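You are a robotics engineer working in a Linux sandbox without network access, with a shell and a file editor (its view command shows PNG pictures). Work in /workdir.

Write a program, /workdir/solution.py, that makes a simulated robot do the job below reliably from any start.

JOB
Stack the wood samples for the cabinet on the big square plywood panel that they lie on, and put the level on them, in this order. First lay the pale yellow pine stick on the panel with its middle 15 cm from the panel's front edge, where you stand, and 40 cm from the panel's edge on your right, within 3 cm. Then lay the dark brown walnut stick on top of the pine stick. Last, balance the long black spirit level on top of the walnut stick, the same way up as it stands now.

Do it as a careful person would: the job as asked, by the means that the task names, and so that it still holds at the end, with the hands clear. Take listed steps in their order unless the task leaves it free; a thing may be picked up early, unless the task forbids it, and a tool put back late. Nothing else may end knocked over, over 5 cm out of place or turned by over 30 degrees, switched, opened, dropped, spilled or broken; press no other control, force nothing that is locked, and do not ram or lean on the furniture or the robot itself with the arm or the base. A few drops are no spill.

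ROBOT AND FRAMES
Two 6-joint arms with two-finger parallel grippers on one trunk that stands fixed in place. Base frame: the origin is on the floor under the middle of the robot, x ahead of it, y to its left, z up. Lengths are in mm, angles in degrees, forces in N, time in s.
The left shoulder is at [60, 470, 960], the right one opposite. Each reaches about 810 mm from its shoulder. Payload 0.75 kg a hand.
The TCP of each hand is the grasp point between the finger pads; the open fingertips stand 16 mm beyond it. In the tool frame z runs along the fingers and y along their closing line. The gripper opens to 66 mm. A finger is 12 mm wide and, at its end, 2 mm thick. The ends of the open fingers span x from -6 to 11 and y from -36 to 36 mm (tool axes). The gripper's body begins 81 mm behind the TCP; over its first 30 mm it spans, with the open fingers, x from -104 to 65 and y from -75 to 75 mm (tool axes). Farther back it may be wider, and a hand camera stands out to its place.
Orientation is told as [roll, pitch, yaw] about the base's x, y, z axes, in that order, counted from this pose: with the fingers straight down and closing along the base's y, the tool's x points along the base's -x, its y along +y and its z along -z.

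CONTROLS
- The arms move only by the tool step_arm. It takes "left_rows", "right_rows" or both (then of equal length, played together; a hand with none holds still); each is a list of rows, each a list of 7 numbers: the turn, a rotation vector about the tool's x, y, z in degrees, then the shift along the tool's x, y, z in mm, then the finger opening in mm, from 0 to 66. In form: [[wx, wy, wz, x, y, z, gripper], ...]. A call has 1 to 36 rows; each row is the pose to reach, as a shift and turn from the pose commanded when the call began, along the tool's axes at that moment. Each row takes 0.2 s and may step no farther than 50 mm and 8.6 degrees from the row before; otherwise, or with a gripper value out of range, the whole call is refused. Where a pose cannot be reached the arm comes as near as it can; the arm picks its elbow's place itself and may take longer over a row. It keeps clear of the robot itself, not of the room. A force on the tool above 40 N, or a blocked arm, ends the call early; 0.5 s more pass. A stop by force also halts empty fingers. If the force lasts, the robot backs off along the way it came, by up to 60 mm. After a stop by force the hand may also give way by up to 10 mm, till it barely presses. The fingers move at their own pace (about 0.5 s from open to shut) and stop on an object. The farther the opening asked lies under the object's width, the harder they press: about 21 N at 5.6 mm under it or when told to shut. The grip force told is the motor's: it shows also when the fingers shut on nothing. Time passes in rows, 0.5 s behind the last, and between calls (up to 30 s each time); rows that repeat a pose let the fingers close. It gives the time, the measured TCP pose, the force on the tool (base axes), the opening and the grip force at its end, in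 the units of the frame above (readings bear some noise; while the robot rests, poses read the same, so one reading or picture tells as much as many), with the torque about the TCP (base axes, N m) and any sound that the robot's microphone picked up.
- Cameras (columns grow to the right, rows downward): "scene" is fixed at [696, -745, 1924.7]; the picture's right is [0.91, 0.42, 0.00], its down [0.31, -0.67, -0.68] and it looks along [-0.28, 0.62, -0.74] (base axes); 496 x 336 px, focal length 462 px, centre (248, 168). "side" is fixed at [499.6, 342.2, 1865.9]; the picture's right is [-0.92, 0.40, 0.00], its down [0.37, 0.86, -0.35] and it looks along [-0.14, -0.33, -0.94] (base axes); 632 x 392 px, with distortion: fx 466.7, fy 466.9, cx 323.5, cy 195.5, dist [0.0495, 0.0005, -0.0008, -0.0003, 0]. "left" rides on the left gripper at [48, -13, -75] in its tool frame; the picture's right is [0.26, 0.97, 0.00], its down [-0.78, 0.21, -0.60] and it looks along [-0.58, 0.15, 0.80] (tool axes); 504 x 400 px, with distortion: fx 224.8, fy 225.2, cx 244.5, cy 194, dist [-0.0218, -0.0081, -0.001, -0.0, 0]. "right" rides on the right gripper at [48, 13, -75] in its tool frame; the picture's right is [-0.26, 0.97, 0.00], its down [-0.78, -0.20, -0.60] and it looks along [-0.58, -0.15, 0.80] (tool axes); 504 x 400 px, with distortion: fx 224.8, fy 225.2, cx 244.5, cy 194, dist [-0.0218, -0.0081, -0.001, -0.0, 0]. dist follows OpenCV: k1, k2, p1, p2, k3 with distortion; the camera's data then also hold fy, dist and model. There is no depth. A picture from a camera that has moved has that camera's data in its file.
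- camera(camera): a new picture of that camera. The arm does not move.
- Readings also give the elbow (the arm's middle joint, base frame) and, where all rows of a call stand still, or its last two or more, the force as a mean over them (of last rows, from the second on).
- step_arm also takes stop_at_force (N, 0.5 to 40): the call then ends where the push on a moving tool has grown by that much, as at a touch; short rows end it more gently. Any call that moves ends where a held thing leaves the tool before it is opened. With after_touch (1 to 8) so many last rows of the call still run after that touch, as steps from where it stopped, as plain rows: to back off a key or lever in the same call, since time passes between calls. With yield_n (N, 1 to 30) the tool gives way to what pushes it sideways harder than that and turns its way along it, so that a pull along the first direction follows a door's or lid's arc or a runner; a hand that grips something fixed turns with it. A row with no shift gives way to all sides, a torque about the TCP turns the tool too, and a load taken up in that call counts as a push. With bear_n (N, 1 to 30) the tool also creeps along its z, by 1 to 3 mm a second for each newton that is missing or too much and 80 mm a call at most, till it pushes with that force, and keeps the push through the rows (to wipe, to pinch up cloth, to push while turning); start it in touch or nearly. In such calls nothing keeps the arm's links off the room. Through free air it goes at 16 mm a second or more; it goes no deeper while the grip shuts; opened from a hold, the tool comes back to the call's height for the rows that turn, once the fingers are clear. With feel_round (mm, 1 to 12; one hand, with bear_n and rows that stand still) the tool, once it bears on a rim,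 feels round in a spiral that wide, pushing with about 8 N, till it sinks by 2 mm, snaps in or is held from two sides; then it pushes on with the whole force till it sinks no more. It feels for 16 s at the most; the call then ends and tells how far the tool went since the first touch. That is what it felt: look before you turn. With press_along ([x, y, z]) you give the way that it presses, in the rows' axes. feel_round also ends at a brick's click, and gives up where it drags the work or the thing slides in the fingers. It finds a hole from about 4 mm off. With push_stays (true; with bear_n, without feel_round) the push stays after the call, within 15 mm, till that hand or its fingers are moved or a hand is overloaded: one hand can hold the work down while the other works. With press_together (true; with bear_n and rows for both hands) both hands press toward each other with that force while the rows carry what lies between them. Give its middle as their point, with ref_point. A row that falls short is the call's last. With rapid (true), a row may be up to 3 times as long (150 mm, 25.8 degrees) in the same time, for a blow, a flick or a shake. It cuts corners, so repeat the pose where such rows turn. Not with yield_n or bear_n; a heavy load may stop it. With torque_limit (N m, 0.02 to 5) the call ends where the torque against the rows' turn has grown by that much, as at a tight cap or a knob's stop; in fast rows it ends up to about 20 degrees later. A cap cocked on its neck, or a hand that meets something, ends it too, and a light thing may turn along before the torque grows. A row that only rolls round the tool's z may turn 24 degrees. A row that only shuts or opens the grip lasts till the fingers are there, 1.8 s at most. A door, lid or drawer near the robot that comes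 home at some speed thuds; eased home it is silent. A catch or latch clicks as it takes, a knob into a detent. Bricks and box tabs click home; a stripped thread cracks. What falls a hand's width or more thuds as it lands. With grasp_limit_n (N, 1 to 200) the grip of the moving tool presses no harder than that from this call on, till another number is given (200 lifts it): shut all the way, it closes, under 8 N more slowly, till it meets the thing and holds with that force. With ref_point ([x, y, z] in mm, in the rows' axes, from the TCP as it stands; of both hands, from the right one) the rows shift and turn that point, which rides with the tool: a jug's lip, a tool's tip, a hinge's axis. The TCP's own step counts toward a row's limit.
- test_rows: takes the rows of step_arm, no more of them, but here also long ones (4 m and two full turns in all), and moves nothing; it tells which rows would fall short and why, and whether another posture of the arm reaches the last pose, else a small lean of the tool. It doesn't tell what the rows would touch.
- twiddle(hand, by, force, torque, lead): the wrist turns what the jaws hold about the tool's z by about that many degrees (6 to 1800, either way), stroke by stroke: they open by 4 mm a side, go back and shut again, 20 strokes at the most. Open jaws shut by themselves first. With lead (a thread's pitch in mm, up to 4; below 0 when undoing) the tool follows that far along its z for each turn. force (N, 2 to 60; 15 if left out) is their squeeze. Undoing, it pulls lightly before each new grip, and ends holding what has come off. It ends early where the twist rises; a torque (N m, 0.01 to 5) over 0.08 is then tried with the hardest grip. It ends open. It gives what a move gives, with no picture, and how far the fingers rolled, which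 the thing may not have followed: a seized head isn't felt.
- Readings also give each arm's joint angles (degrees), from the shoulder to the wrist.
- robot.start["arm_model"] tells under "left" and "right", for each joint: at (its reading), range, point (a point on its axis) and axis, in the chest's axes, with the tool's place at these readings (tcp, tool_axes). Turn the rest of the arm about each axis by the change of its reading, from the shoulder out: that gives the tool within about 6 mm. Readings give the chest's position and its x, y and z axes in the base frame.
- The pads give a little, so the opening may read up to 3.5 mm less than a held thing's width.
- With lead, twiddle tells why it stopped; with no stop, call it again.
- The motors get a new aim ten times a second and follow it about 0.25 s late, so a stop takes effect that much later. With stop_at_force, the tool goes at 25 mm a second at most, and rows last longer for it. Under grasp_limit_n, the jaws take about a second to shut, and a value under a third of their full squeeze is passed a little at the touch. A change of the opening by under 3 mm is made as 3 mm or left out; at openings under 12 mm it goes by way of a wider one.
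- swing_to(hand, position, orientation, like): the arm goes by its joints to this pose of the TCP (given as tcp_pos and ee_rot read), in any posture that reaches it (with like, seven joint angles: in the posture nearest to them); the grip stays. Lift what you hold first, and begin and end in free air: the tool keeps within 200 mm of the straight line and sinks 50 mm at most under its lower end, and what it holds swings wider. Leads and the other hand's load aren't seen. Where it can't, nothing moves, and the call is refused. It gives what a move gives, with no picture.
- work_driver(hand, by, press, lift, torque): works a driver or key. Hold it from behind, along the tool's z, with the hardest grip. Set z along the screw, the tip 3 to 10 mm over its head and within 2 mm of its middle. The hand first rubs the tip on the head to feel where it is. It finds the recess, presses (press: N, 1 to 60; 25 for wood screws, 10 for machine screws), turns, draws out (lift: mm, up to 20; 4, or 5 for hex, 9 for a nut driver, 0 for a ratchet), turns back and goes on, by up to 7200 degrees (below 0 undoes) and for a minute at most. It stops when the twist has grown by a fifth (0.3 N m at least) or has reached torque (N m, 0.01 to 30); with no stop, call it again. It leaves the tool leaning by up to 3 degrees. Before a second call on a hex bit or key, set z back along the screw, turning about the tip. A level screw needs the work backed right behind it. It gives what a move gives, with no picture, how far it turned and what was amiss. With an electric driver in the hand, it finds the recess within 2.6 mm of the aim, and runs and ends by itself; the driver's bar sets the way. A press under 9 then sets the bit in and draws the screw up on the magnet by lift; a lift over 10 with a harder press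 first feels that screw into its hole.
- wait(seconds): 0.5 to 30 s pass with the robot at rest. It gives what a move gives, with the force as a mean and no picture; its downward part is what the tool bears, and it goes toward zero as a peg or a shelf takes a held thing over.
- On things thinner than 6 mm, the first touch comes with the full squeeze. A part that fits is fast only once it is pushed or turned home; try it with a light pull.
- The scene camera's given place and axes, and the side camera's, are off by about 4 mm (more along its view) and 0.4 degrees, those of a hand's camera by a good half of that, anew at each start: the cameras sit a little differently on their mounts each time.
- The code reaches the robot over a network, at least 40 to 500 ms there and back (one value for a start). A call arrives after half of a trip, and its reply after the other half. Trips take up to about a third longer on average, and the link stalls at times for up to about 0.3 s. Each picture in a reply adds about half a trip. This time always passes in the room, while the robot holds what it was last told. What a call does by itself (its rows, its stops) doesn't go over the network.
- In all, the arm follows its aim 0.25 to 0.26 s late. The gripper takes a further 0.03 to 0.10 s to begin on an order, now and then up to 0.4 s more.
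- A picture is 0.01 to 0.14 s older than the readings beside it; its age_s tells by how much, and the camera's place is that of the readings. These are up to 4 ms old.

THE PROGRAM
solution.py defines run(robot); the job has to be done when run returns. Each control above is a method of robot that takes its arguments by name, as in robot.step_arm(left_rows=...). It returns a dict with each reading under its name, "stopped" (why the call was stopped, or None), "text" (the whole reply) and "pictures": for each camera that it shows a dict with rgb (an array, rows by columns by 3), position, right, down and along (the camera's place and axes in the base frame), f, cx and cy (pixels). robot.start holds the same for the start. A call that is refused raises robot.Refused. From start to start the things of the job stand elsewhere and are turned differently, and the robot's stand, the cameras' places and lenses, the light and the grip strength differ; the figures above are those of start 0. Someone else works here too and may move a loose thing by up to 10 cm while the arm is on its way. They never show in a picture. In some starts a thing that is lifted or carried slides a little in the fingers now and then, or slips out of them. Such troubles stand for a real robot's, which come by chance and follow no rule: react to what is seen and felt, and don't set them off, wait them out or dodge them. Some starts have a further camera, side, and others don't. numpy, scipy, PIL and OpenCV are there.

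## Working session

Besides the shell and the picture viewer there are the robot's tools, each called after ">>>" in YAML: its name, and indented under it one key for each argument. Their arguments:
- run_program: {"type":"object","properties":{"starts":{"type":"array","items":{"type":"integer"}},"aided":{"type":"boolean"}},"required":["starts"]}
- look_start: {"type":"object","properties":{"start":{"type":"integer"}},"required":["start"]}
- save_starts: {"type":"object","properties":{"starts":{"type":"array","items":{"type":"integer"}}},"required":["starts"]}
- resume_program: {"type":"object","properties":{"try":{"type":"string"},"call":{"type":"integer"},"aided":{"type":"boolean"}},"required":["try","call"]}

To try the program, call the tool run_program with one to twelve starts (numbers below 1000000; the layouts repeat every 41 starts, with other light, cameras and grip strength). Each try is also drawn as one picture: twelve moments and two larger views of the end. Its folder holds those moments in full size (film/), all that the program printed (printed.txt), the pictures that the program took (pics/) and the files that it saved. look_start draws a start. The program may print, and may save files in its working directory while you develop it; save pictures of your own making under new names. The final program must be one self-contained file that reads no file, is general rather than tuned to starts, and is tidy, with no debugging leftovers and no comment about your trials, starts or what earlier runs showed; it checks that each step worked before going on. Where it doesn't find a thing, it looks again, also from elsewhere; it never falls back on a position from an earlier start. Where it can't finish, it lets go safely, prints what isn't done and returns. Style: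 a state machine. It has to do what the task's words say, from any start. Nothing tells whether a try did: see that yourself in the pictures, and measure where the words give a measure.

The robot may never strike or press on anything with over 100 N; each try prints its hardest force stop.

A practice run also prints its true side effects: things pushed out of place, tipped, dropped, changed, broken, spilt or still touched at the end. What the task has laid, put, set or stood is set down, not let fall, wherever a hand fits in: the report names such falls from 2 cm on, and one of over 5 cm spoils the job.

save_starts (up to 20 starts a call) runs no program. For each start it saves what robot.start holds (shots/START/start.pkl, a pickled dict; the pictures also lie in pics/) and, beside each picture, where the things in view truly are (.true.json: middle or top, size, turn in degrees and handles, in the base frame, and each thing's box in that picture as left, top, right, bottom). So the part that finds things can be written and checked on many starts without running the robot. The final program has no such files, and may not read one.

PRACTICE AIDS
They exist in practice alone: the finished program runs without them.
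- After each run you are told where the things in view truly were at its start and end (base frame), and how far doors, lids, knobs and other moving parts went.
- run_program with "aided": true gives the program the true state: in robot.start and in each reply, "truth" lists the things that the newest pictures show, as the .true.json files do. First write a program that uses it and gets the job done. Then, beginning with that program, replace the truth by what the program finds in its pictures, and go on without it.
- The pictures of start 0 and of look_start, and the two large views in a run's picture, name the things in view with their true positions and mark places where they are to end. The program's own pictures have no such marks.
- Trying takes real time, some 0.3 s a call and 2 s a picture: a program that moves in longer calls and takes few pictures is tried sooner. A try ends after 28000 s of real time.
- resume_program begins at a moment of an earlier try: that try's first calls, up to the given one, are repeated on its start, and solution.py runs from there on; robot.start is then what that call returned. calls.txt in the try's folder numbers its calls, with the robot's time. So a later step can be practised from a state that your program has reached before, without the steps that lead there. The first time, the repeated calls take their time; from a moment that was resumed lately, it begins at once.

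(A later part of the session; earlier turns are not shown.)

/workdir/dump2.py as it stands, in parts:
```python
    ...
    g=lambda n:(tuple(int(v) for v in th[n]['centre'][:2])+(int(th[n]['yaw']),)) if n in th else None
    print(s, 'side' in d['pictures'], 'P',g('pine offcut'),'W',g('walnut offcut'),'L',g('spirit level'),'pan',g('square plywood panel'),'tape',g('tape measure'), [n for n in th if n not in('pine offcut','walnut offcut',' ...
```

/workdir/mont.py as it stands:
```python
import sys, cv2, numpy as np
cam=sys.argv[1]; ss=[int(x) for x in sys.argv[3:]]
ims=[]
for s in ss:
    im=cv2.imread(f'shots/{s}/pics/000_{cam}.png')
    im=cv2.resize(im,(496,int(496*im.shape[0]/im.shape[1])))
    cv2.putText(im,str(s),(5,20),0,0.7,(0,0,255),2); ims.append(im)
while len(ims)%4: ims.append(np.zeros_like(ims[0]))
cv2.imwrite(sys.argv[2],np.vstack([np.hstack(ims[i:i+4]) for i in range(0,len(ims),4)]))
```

View /workdir/v/a.png

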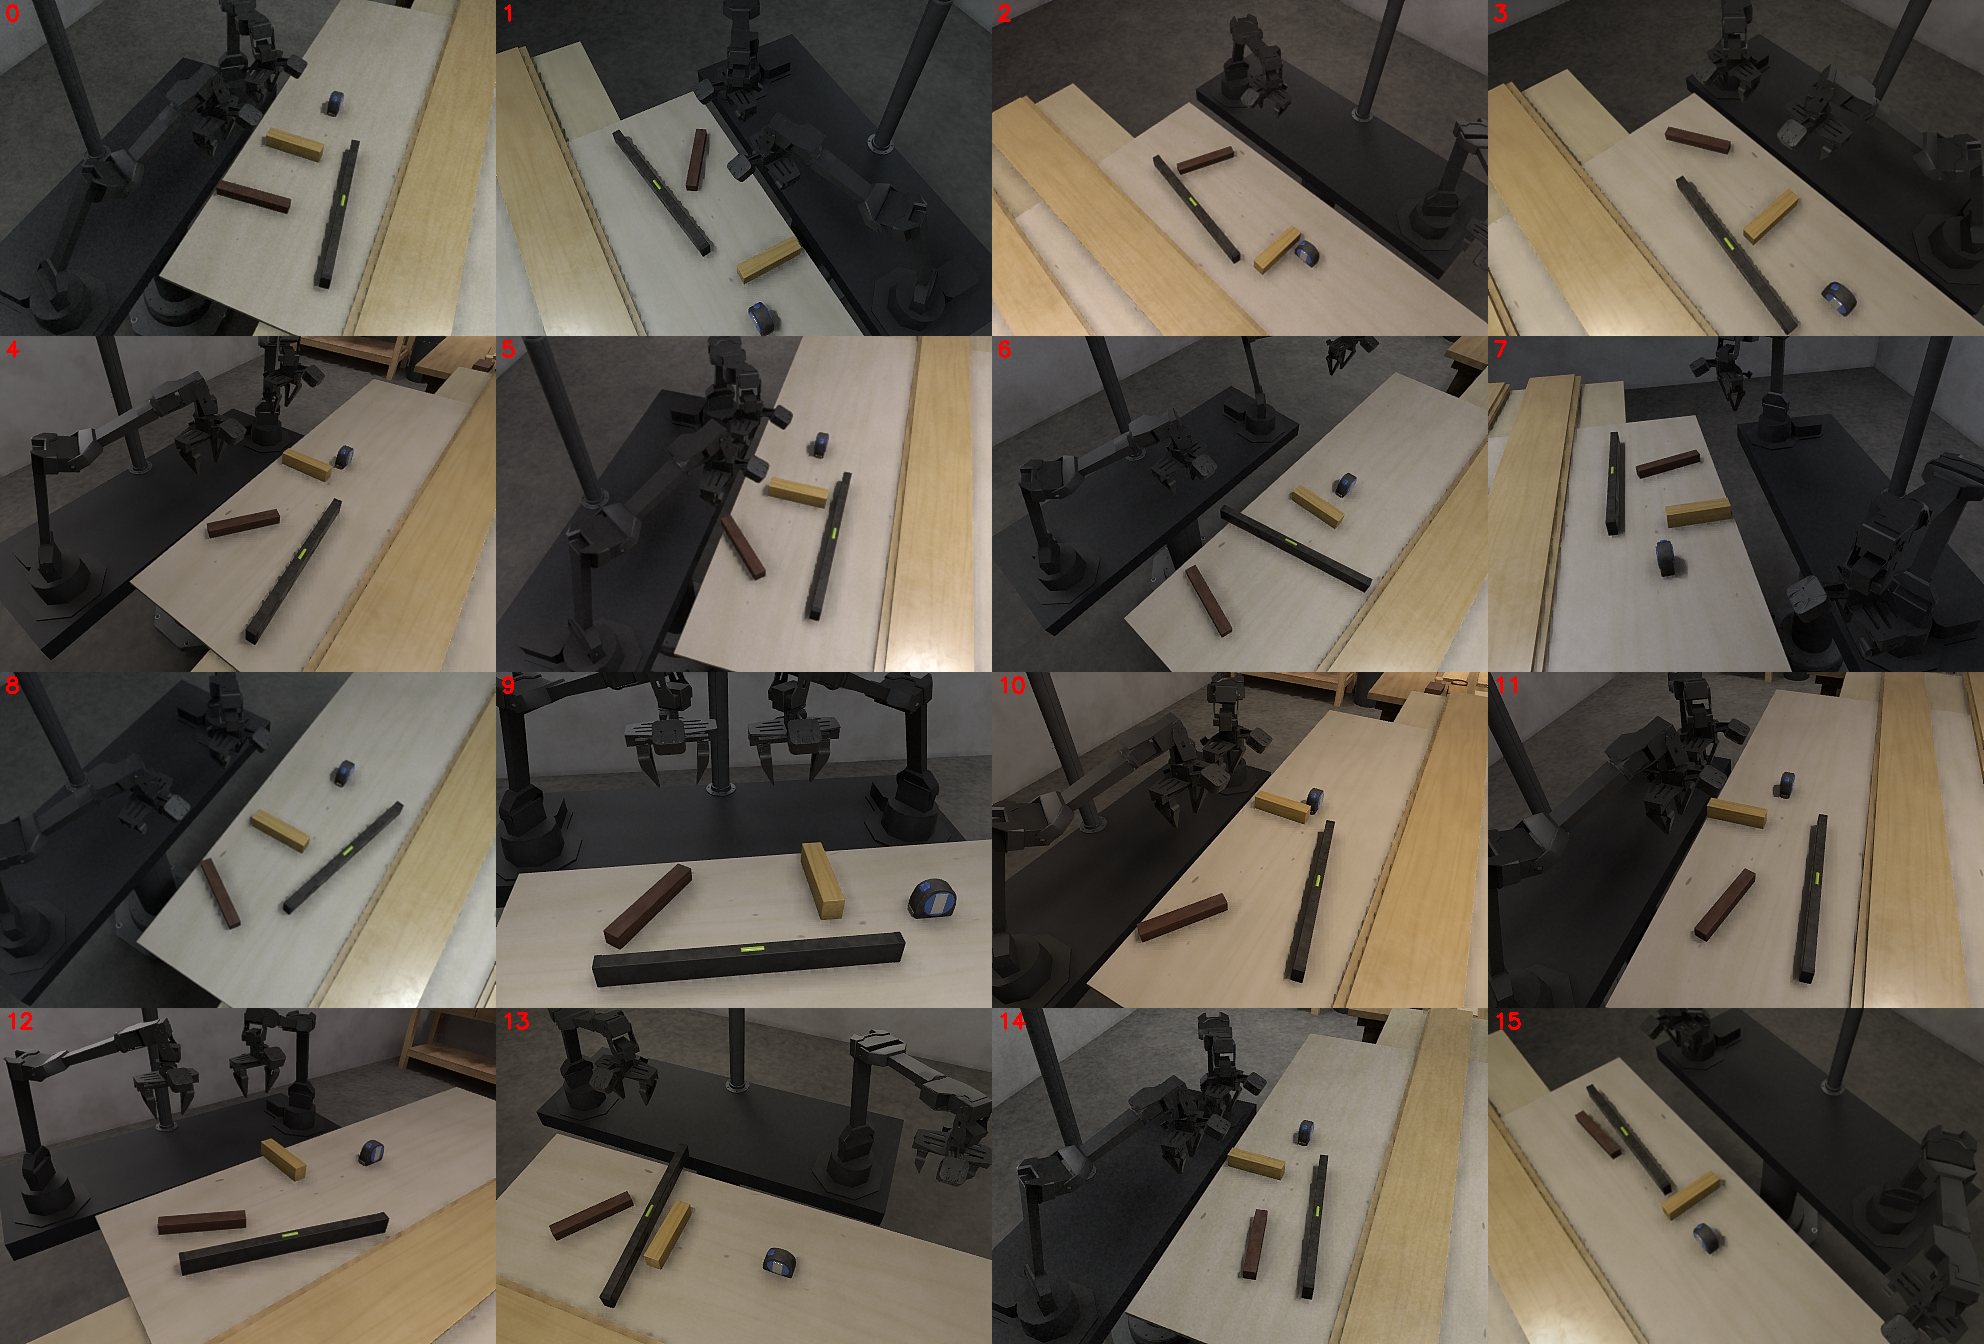

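View /workdir/v/b.png

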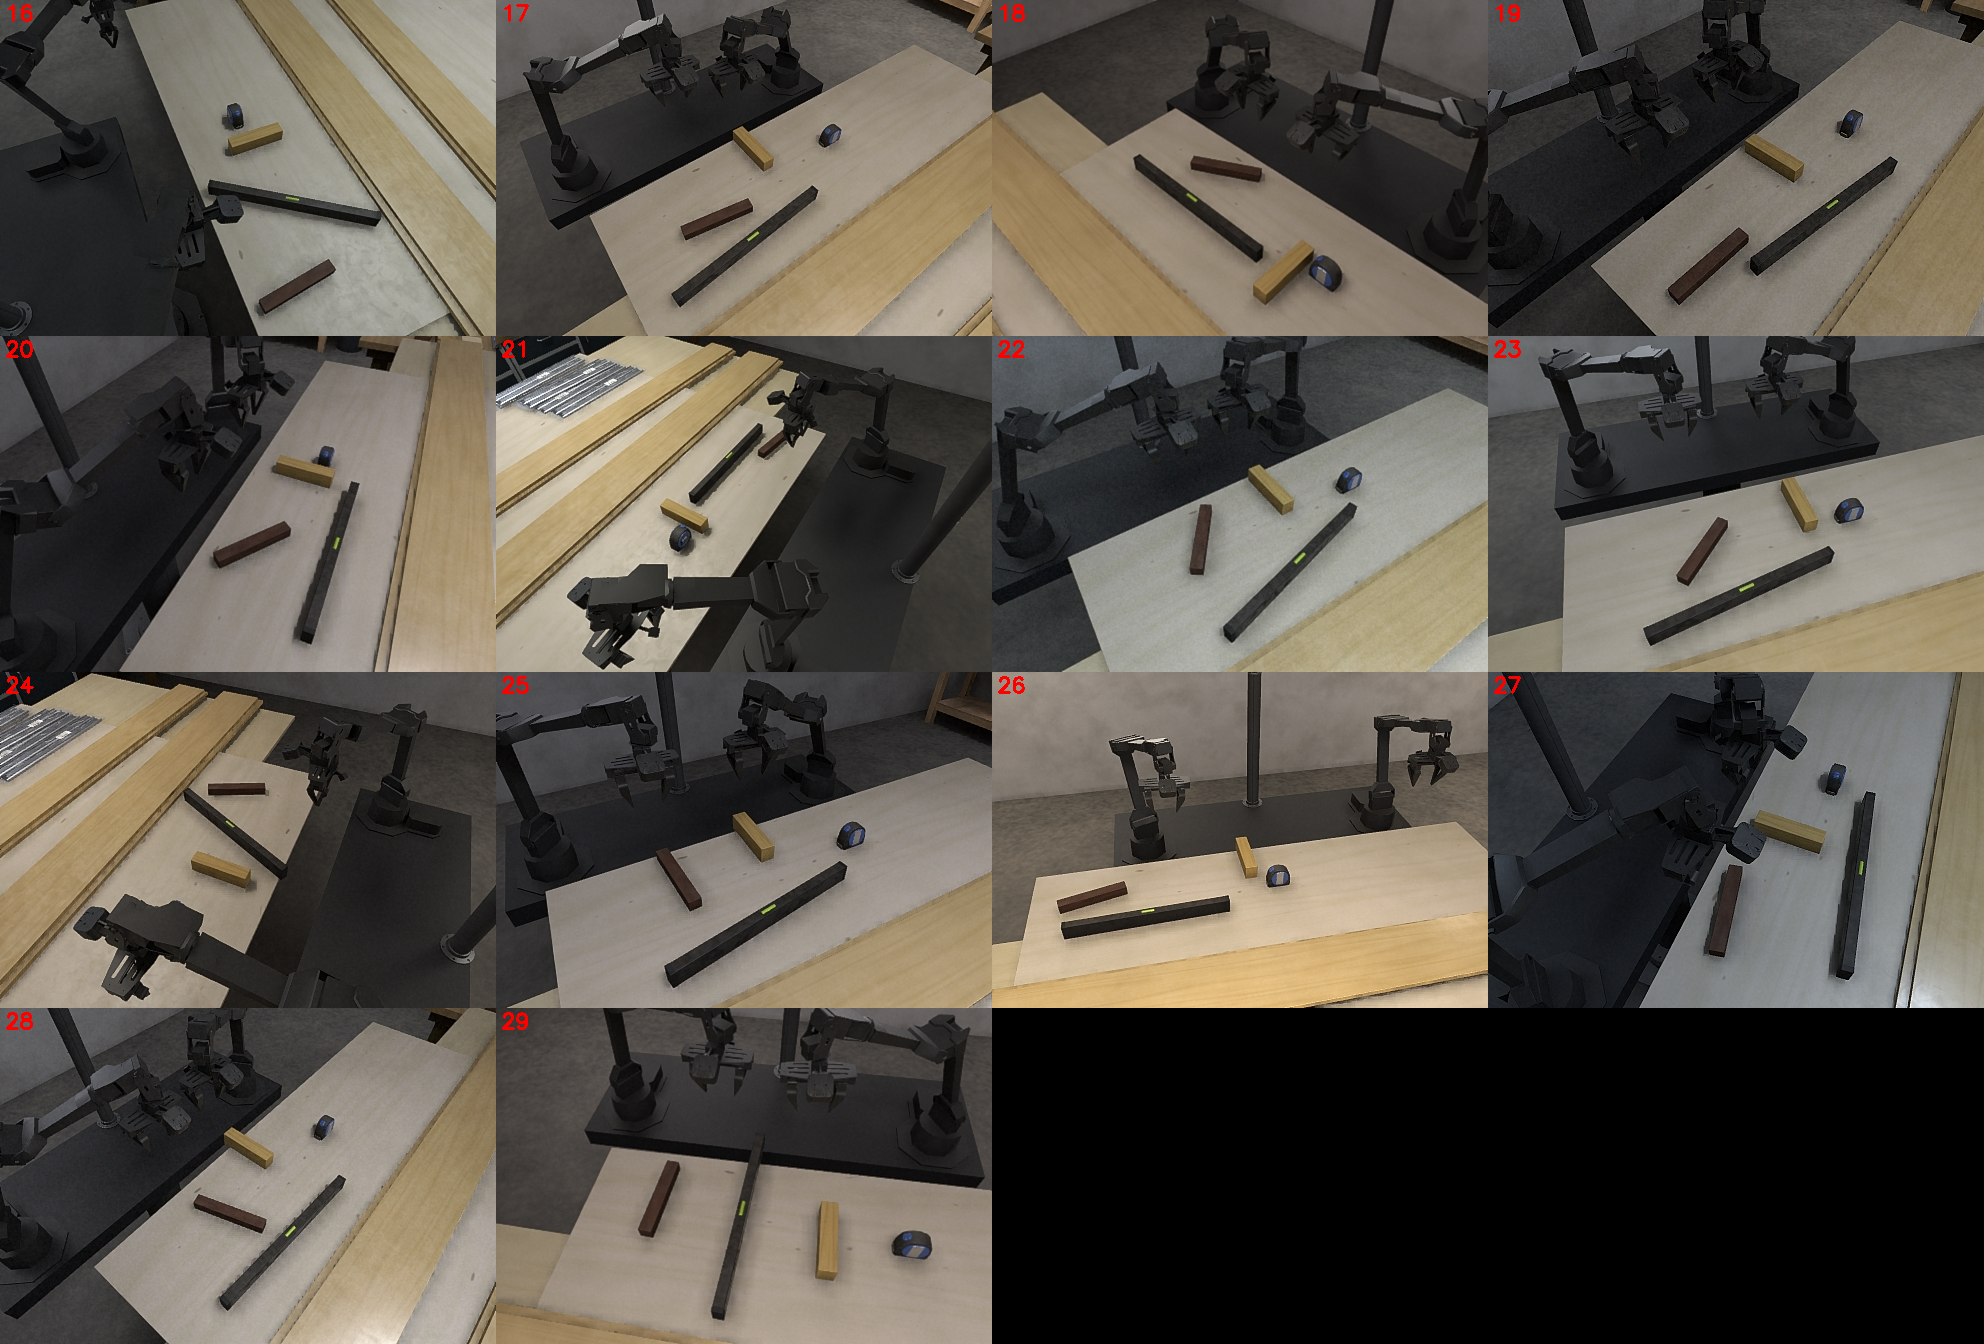

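```bash
cd /workdir; python3 mont.py side v/c.png $(seq 0 15); python3 mont.py right v/d.png $(seq 0 11)
```

```text
(no output)
```

View /workdir/v/c.png

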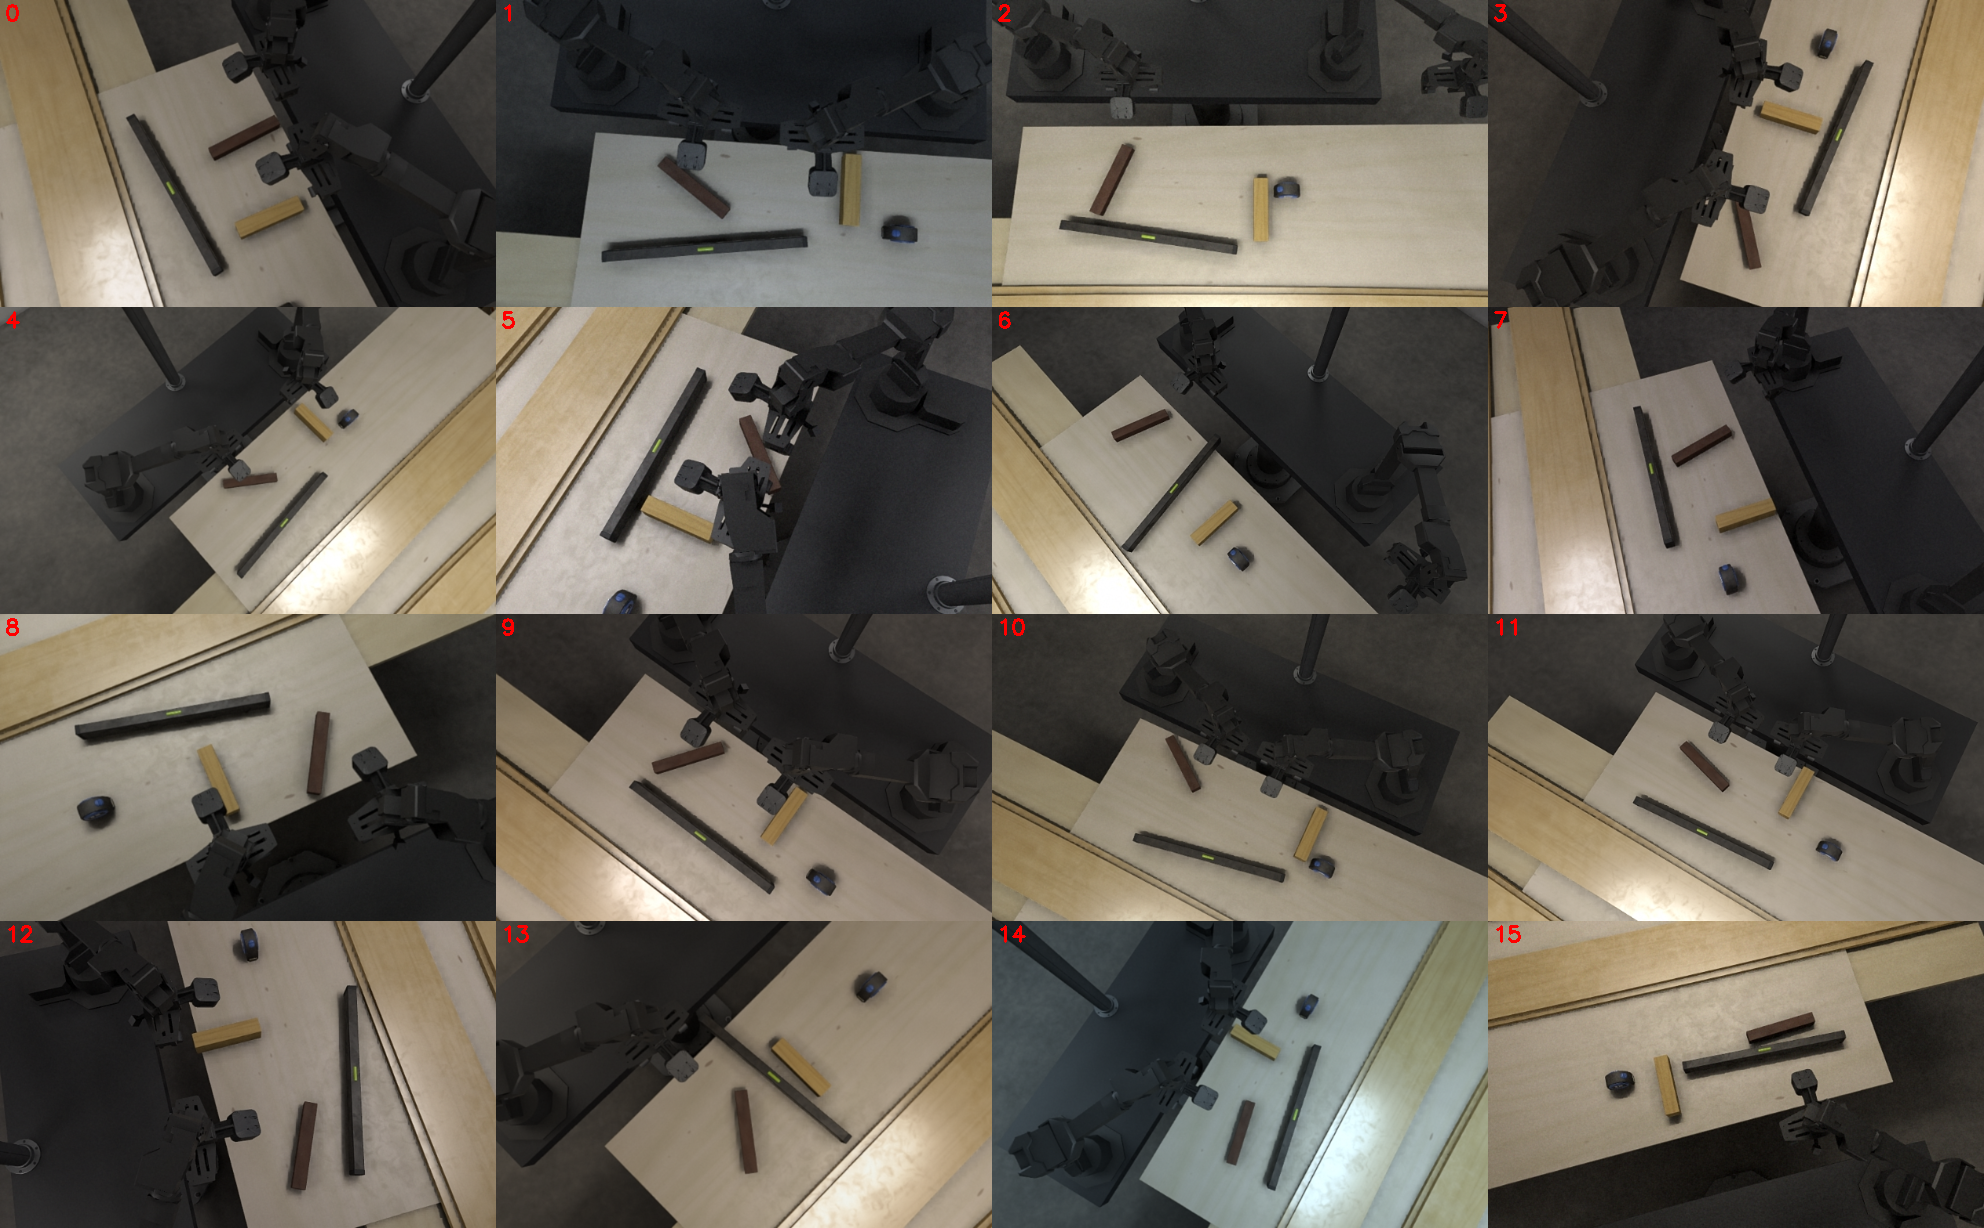

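View /workdir/v/d.png

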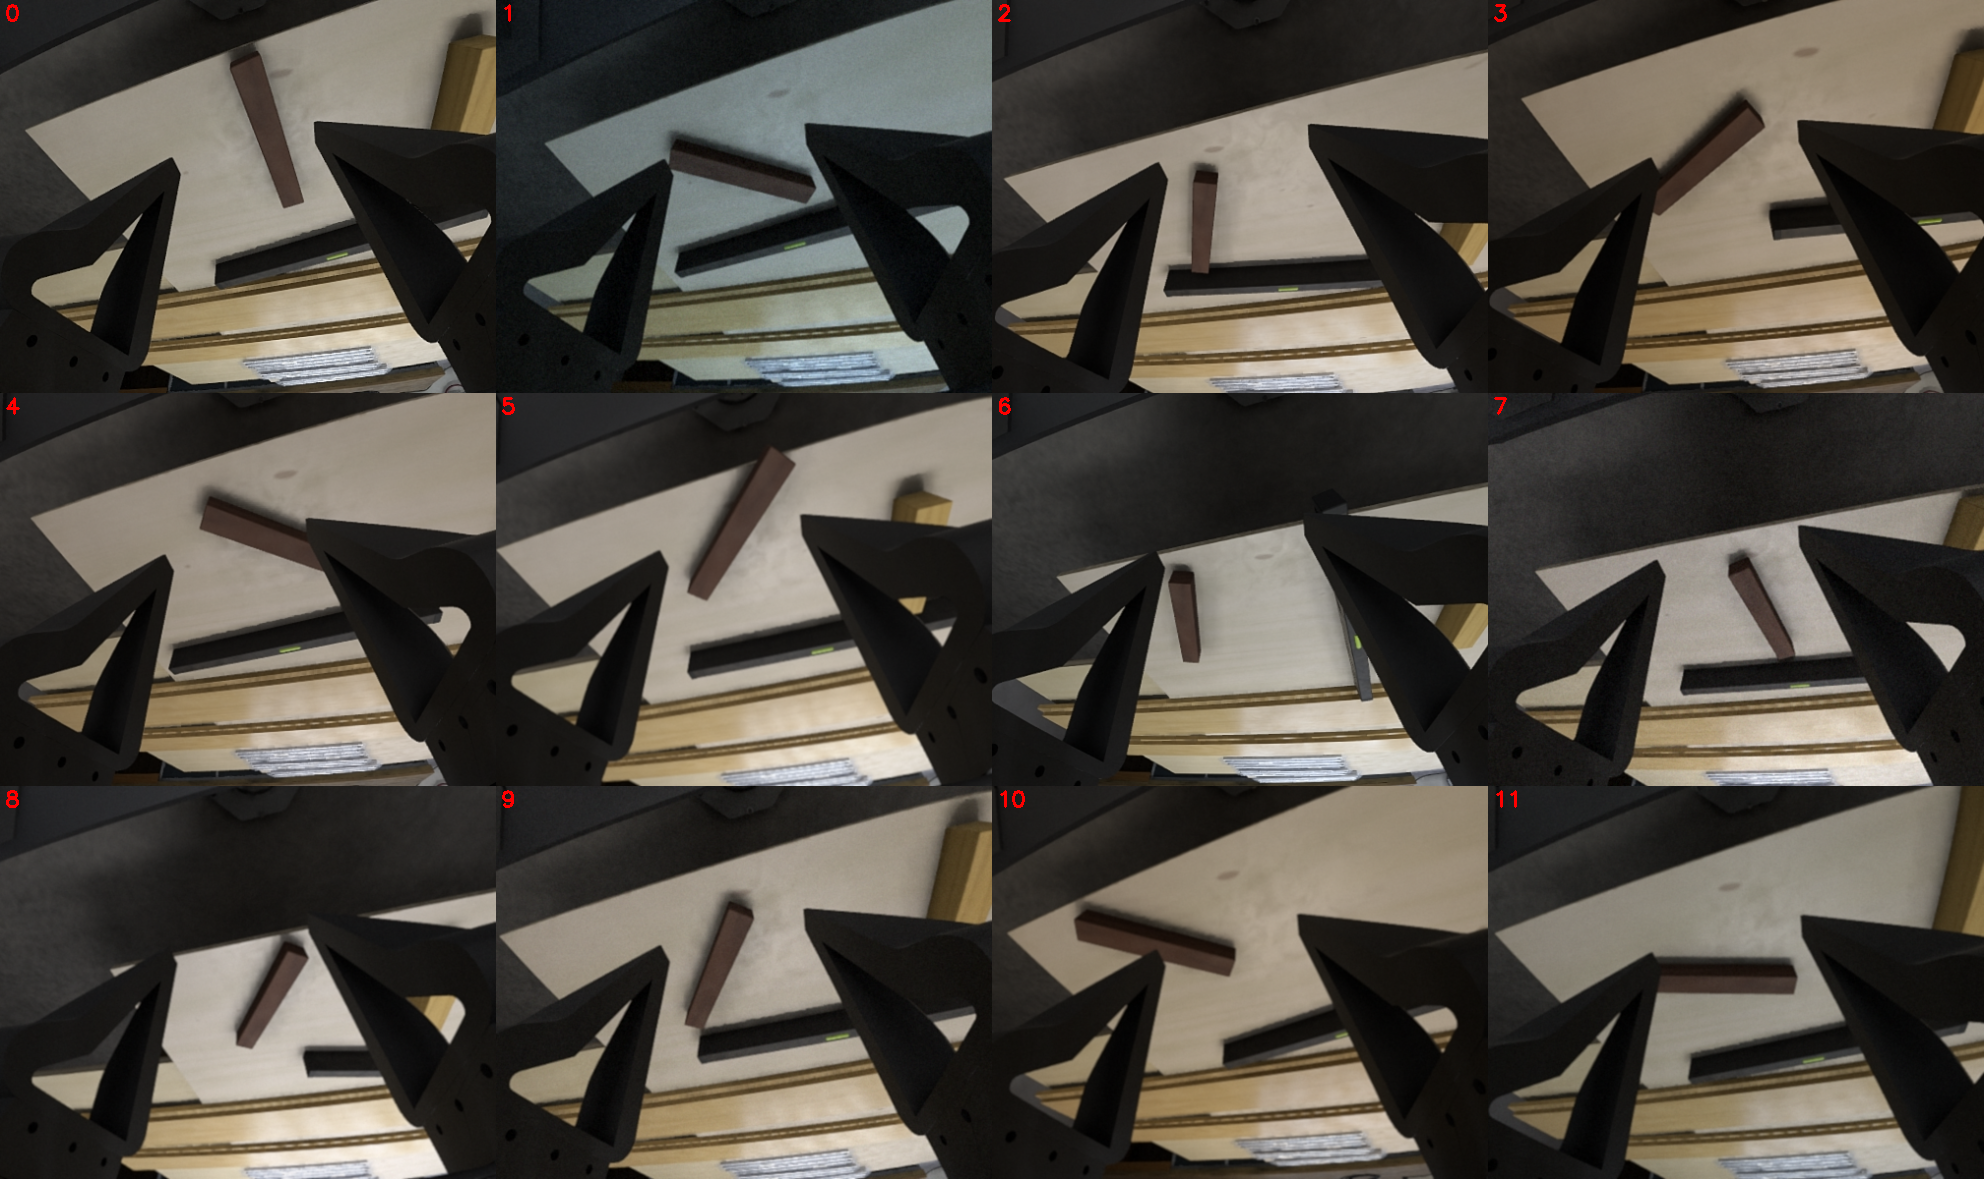

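```bash
cd /workdir; cat > data.py <<'E'
import pickle, json, glob, os
import numpy as np
def load(s):
    d=pickle.load(open(f'/workdir/shots/{s}/start.pkl','rb'))
    th={}
    for f in glob.glob(f'/workdir/shots/{s}/pics/*.true.json'):
        for t in json.load(open(f))['things']: th[t['name']]=t
    return d,th
STARTS=sorted(int(x) for x in os.listdir('/workdir/shots'))
E
cat > reach.py <<'E'
from data import *
import cv2
ims=[]
for s in STARTS:
    d,th=load(s)
    pc=np.array(th['square plywood panel']['centre'][:2]); g=pc+[-612.5,-362.5]
    out=f'{s:2d} goal {g.round()} '
    def r(p): return '%4d/%4d'%(np.hypot(p[0]-60,p[1]-470),np.hypot(p[0]-60,p[1]+470))
    out+=r(g)
    im=np.full((300,400,3),255,np.uint8)
    P=lambda p:(int(200-p[1]/4),int(290-p[0]/3.999))
    cv2.rectangle(im,P(pc-762.5),P(pc+762.5),(200,200,200),1)
    for sh in (470,-470): cv2.circle(im,P((60,sh)),570//4,(255,200,200),1); cv2.circle(im,P((60,sh)),5,(0,0,0),-1)
    for n,c in (('pine offcut',(0,200,230)),('walnut offcut',(30,60,130)),('spirit level',(0,0,0)),('tape measure',(255,0,0))):
        if n not in th: continue
        t=th[n]; a=np.radians(t['yaw']); R=np.array([[np.cos(a),-np.sin(a)],[np.sin(a),np.cos(a)]])
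        pts=[P(np.array(t['centre'][:2])+R@(np.array(q)*t['size'][:2]/2)) for q in ((1,1),(1,-1),(-1,-1),(-1,1))]
        cv2.fillPoly(im,[np.array(pts)],c)
        if n!='tape measure': out+='  '+n[:3]+' '+r(t['centre'])
    cv2.circle(im,P(g),7,(0,180,0),1); cv2.putText(im,str(s),(5,20),0,0.7,(0,0,255),2)
    ims.append(im[80:]); cv2.putText(ims[-1],str(s),(5,20),0,0.7,(0,0,255),2)
    print(out)
cv2.imwrite('v/a.png',np.vstack([np.hstack(ims[i:i+5]) for i in range(0,30,5)]))
E
python3 reach.py
python3 - <<'E'
import cv2,numpy as np
a=cv2.imread('/workdir/shots/9/pics/000_scene.png'); 
a=cv2.resize(a,None,fx=3,fy=3,interpolation=cv2.INTER_CUBIC)
a=(255*(a/255.)**0.6).astype(np.uint8)
cv2.imwrite('/workdir/v/b.png',a)
E
```

```text
 0 goal [402.  76.]  521/ 644  pin  431/ 749  wal  583/ 539  spi  686/ 737
 1 goal [402. -24.]  600/ 562  pin  393/ 741  wal  713/ 440  spi  751/ 577
 2 goal [452. -74.]  669/ 557  pin  557/ 836  wal  790/ 485  spi  796/ 681
 3 goal [402. -24.]  600/ 562  pin  525/ 654  wal  793/ 395  spi  634/ 726
 4 goal [402.  26.]  559/ 602  pin  366/ 798  wal  618/ 505  spi  746/ 632
 5 goal [402. -24.]  600/ 562  pin  509/ 687  wal  638/ 445  spi  692/ 665
 6 goal [502. -24.]  662/ 627  pin  543/ 813  wal  838/ 483  spi  665/ 697
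 7 goal [ 502. -124.]  739/ 561  pin  551/ 670  wal  792/ 518  spi  863/ 686
 8 goal [502.  76.]  591/ 702  pin  544/ 750  wal  703/ 540  spi  692/ 900
 9 goal [402. -24.]  600/ 562  pin  442/ 690  wal  714/ 449  spi  673/ 670
10 goal [402. -24.]  600/ 562  pin  376/ 791  wal  741/ 380  spi  693/ 702
11 goal [402. -24.]  600/ 562  pin  419/ 686  wal  705/ 476  spi  736/ 688
12 goal [452.  26.]  591/ 632  pin  456/ 688  wal  771/ 519  spi  782/ 727
13 goal [452.  26.]  591/ 632  pin  585/ 733  wal  743/ 598  spi  607/ 663
14 goal [402. -24.]  600/ 562  pin  450/ 669  wal  735/ 517  spi  710/ 694
15 goal [ 502. -124.]  739/ 561  pin  575/ 722  wal  902/ 574  spi  811/ 548
16 goal [502. -24.]  662/ 627  pin  571/ 860  wal  824/ 490  spi  715/ 681
17 goal [452. -74.]  669/ 557  pin  544/ 604  wal  817/ 552  spi  858/ 667
18 goal [402. -24.]  600/ 562  pin  496/ 855  wal  632/ 485  spi  691/ 621
19 goal [452.  26.]  591/ 632  pin  494/ 690  wal  812/ 516  spi  685/ 782
20 goal [452. -24.]  629/ 593  pin  454/ 823  wal  641/ 551  spi  723/ 726
21 goal [402. -24.]  600/ 562  pin  487/ 842  wal  806/ 414  spi  696/ 613
22 goal [402.  26.]  559/ 602  pin  418/ 702  wal  639/ 517  spi  659/ 763
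23 goal [ 502. -124.]  739/ 561  pin  553/ 714  wal  815/ 568  spi  867/ 730
24 goal [452. -74.]  669/ 557  pin  551/ 691  wal  898/ 556  spi  695/ 603
25 goal [402. -74.]  641/ 523  pin  499/ 576  wal  729/ 419  spi  740/ 664
26 goal [ 402. -424.]  956/ 344  pin  669/ 416  wal 1166/ 390  spi 1062/ 478
27 goal [402. -74.]  641/ 523  pin  521/ 630  wal  700/ 401  spi  684/ 705
28 goal [452.  26.]  591/ 632  pin  438/ 694  wal  668/ 584  spi  750/ 739
29 goal [452. -24.]  629/ 593  pin  552/ 765  wal  818/ 452  spi  661/ 592
```

View /workdir/v/a.png

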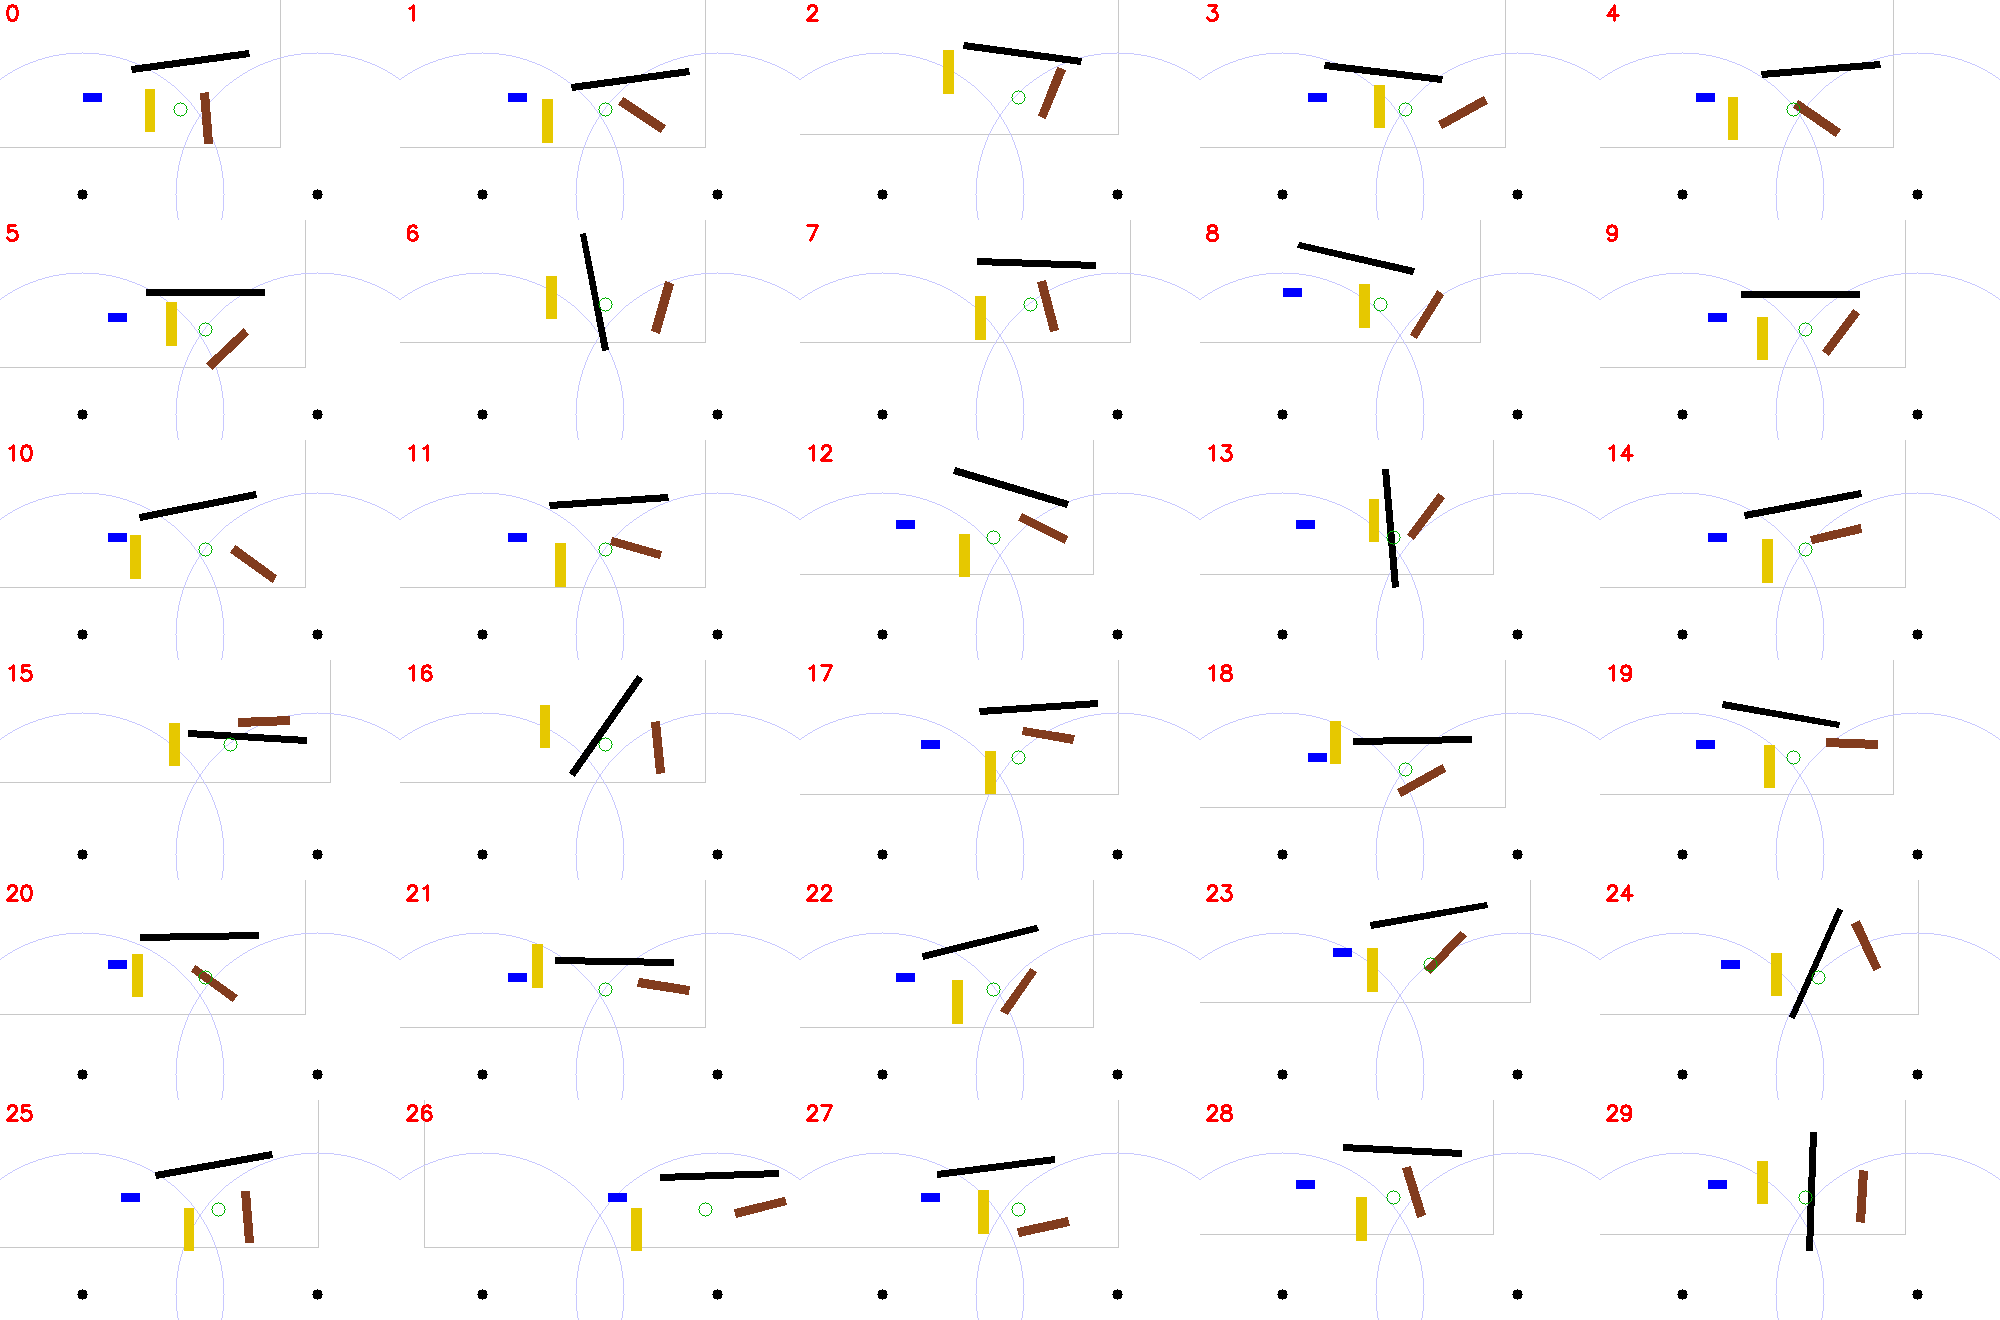

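View /workdir/v/b.png

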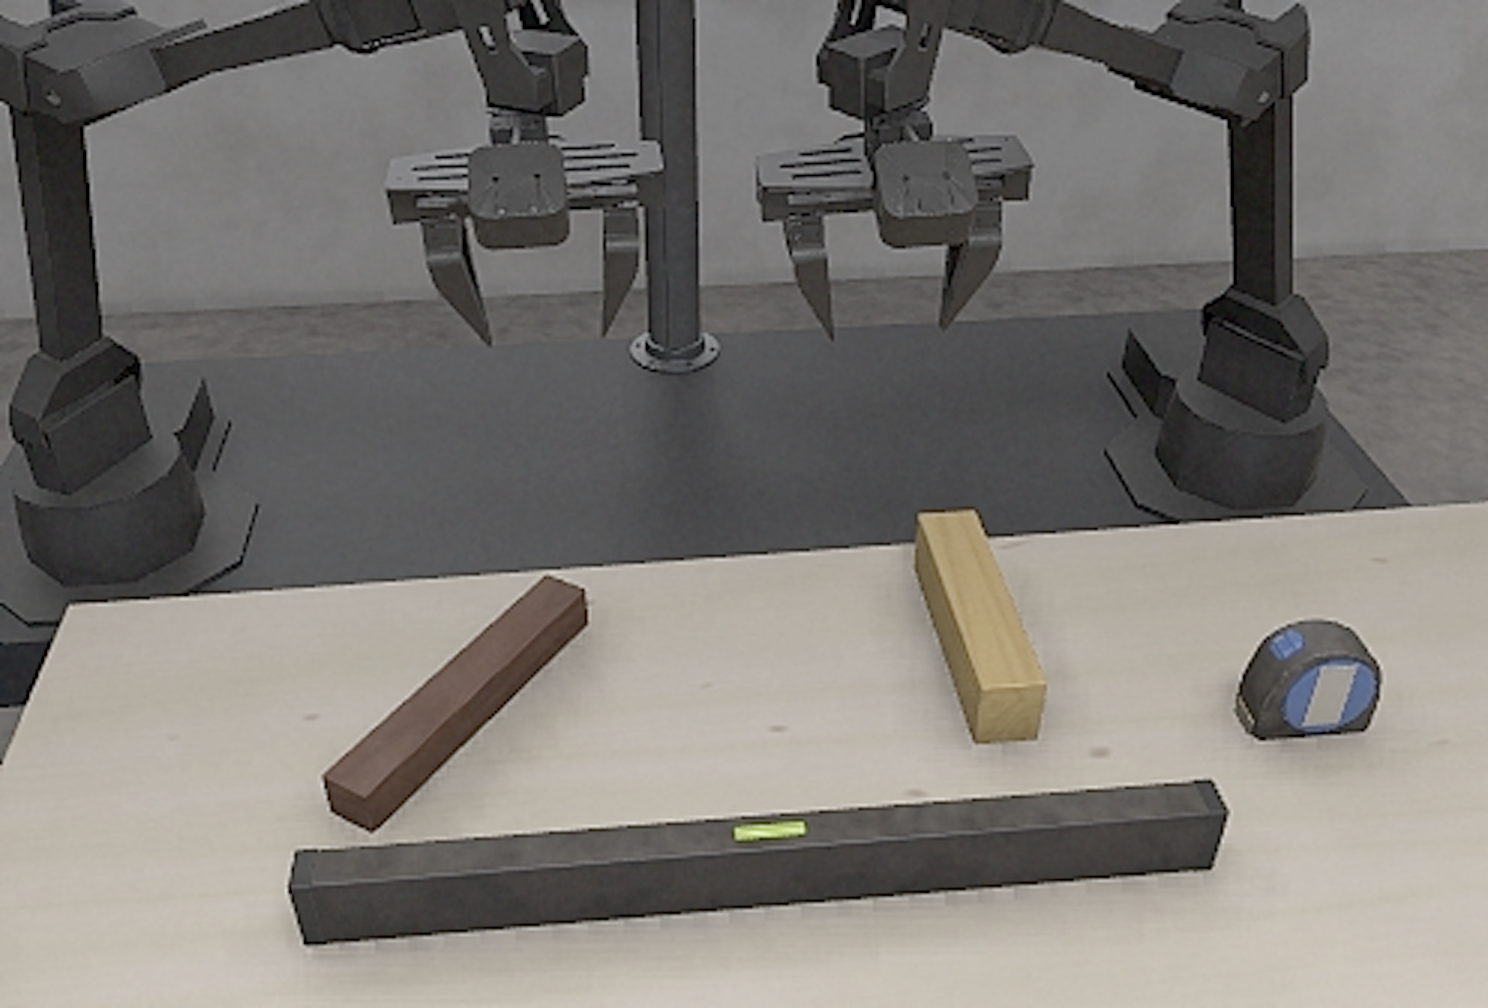

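```bash
cd /workdir; cat > lib0.py <<'E'
import numpy as np, pickle, time
from scipy.spatial.transform import Rotation as Rot
DOWN=np.diag([-1.,1,-1])
def pose(r,h):
    return np.array(r[h+'_tcp_pos'],float), Rot.from_euler('xyz',r[h+'_ee_rot'],degrees=True).as_matrix()@DOWN
def ori(yaw,pitch=0,roll=0):
    # yaw: heading of tool -x; pitch>0 fingers point forward; roll about heading
    return Rot.from_euler('ZXY',[yaw,roll,-pitch],degrees=True).as_matrix()@DOWN
class B:
    def __init__(s,robot):
        s.r=robot; s.last=robot.start; s.log=[('start',robot.start)]; s.g={'left':66,'right':66}
    def rec(s,tag,rep):
        s.last=rep; s.log.append((tag,rep)); return rep
    def show(s,tag,h):
        r=s.last
        print(tag,'t',r['time_s'],r[h+'_tcp_pos'],r[h+'_ee_rot'],'F',r[h+'_ft_force'],'T',r[h+'_torque'],'w',r[h+'_width'],r[h+'_grasp_force'],'q',r[h+'_joint angles'],r['stopped'],list(r.get('pictures',{})))
    def rel(s,h,dp,dR=None,g=None,v=25,w=6,hold=0,tag='',**k):
        p,R=pose(s.last,h)
        d=R.T@np.array(dp,float); rv=np.zeros(3) if dR is None else Rot.from_matrix(R.T@dR@R).as_rotvec(degrees=True)
        if g is not None: s.g[h]=g
        n=int(min(36-hold,max(1,np.ceil(np.linalg.norm(d)/v),np.ceil(np.linalg.norm(rv)/w))))
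        rows=[[*(rv*(i+1)/n),*(d*(i+1)/n),s.g[h]] for i in range(n)]
        rows=[[float(x) for x in r] for r in rows+[rows[-1]]*hold]
        t=time.time()
        s.rec(tag,s.r.step_arm(**{h+'_rows':rows},**k)); s.show(tag+' (%.1fs)'%(time.time()-t),h)
    def to(s,h,P,Rt=None,**k):
        p,R=pose(s.last,h)
        s.rel(h,np.array(P)-p,None if Rt is None else Rt@R.T,**k)
    def cam(s,c,tag=''):
        rep=s.r.camera(camera=c); s.log.append((tag+':'+c,rep)); return rep
    def save(s): pickle.dump(s.log,open('log.pkl','wb'))
E
cat lib0.py > solution.py; cat >> solution.py <<'E'
def run(robot):
    b=B(robot)
    try:
        print(robot.start.get('truth'))
        b.to('right',[250,-400,1150],ori(0),tag='park')
        print(b.last['text']); print(b.last.keys())
        r=b.cam('scene'); print(r['text'], r.keys())
        h='left'
        for i in range(3): b.to(h,[397,200,1080],ori(0),tag='hover')
        b.cam(h,'h1')
        for d in ([2,0,0],[2,0,0],[2,0,0],[-2,0,0],[-2,0,0],[-2,0,0],[0,0,2],[0,0,2],[0,0,2],[0,0,-2],[0,0,-2],[0,0,-2],[0,2,0],[0,2,0],[0,2,0]): b.rel(h,d,tag=str(d))
        for i in range(2): b.to(h,[397,200,1030],ori(0,25),tag='hover')
        b.cam(h,'h2')
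        for i in range(2): b.to(h,[500,100,1080],ori(-40,30),tag='far')
        b.cam(h,'h3')
        print(robot.test_rows(left_rows=[[0,0,0,0,0,20,66],[0,0,0,-100,0,20,66]])['text'])
    finally: b.save()
E
```

```text
(no output)
```

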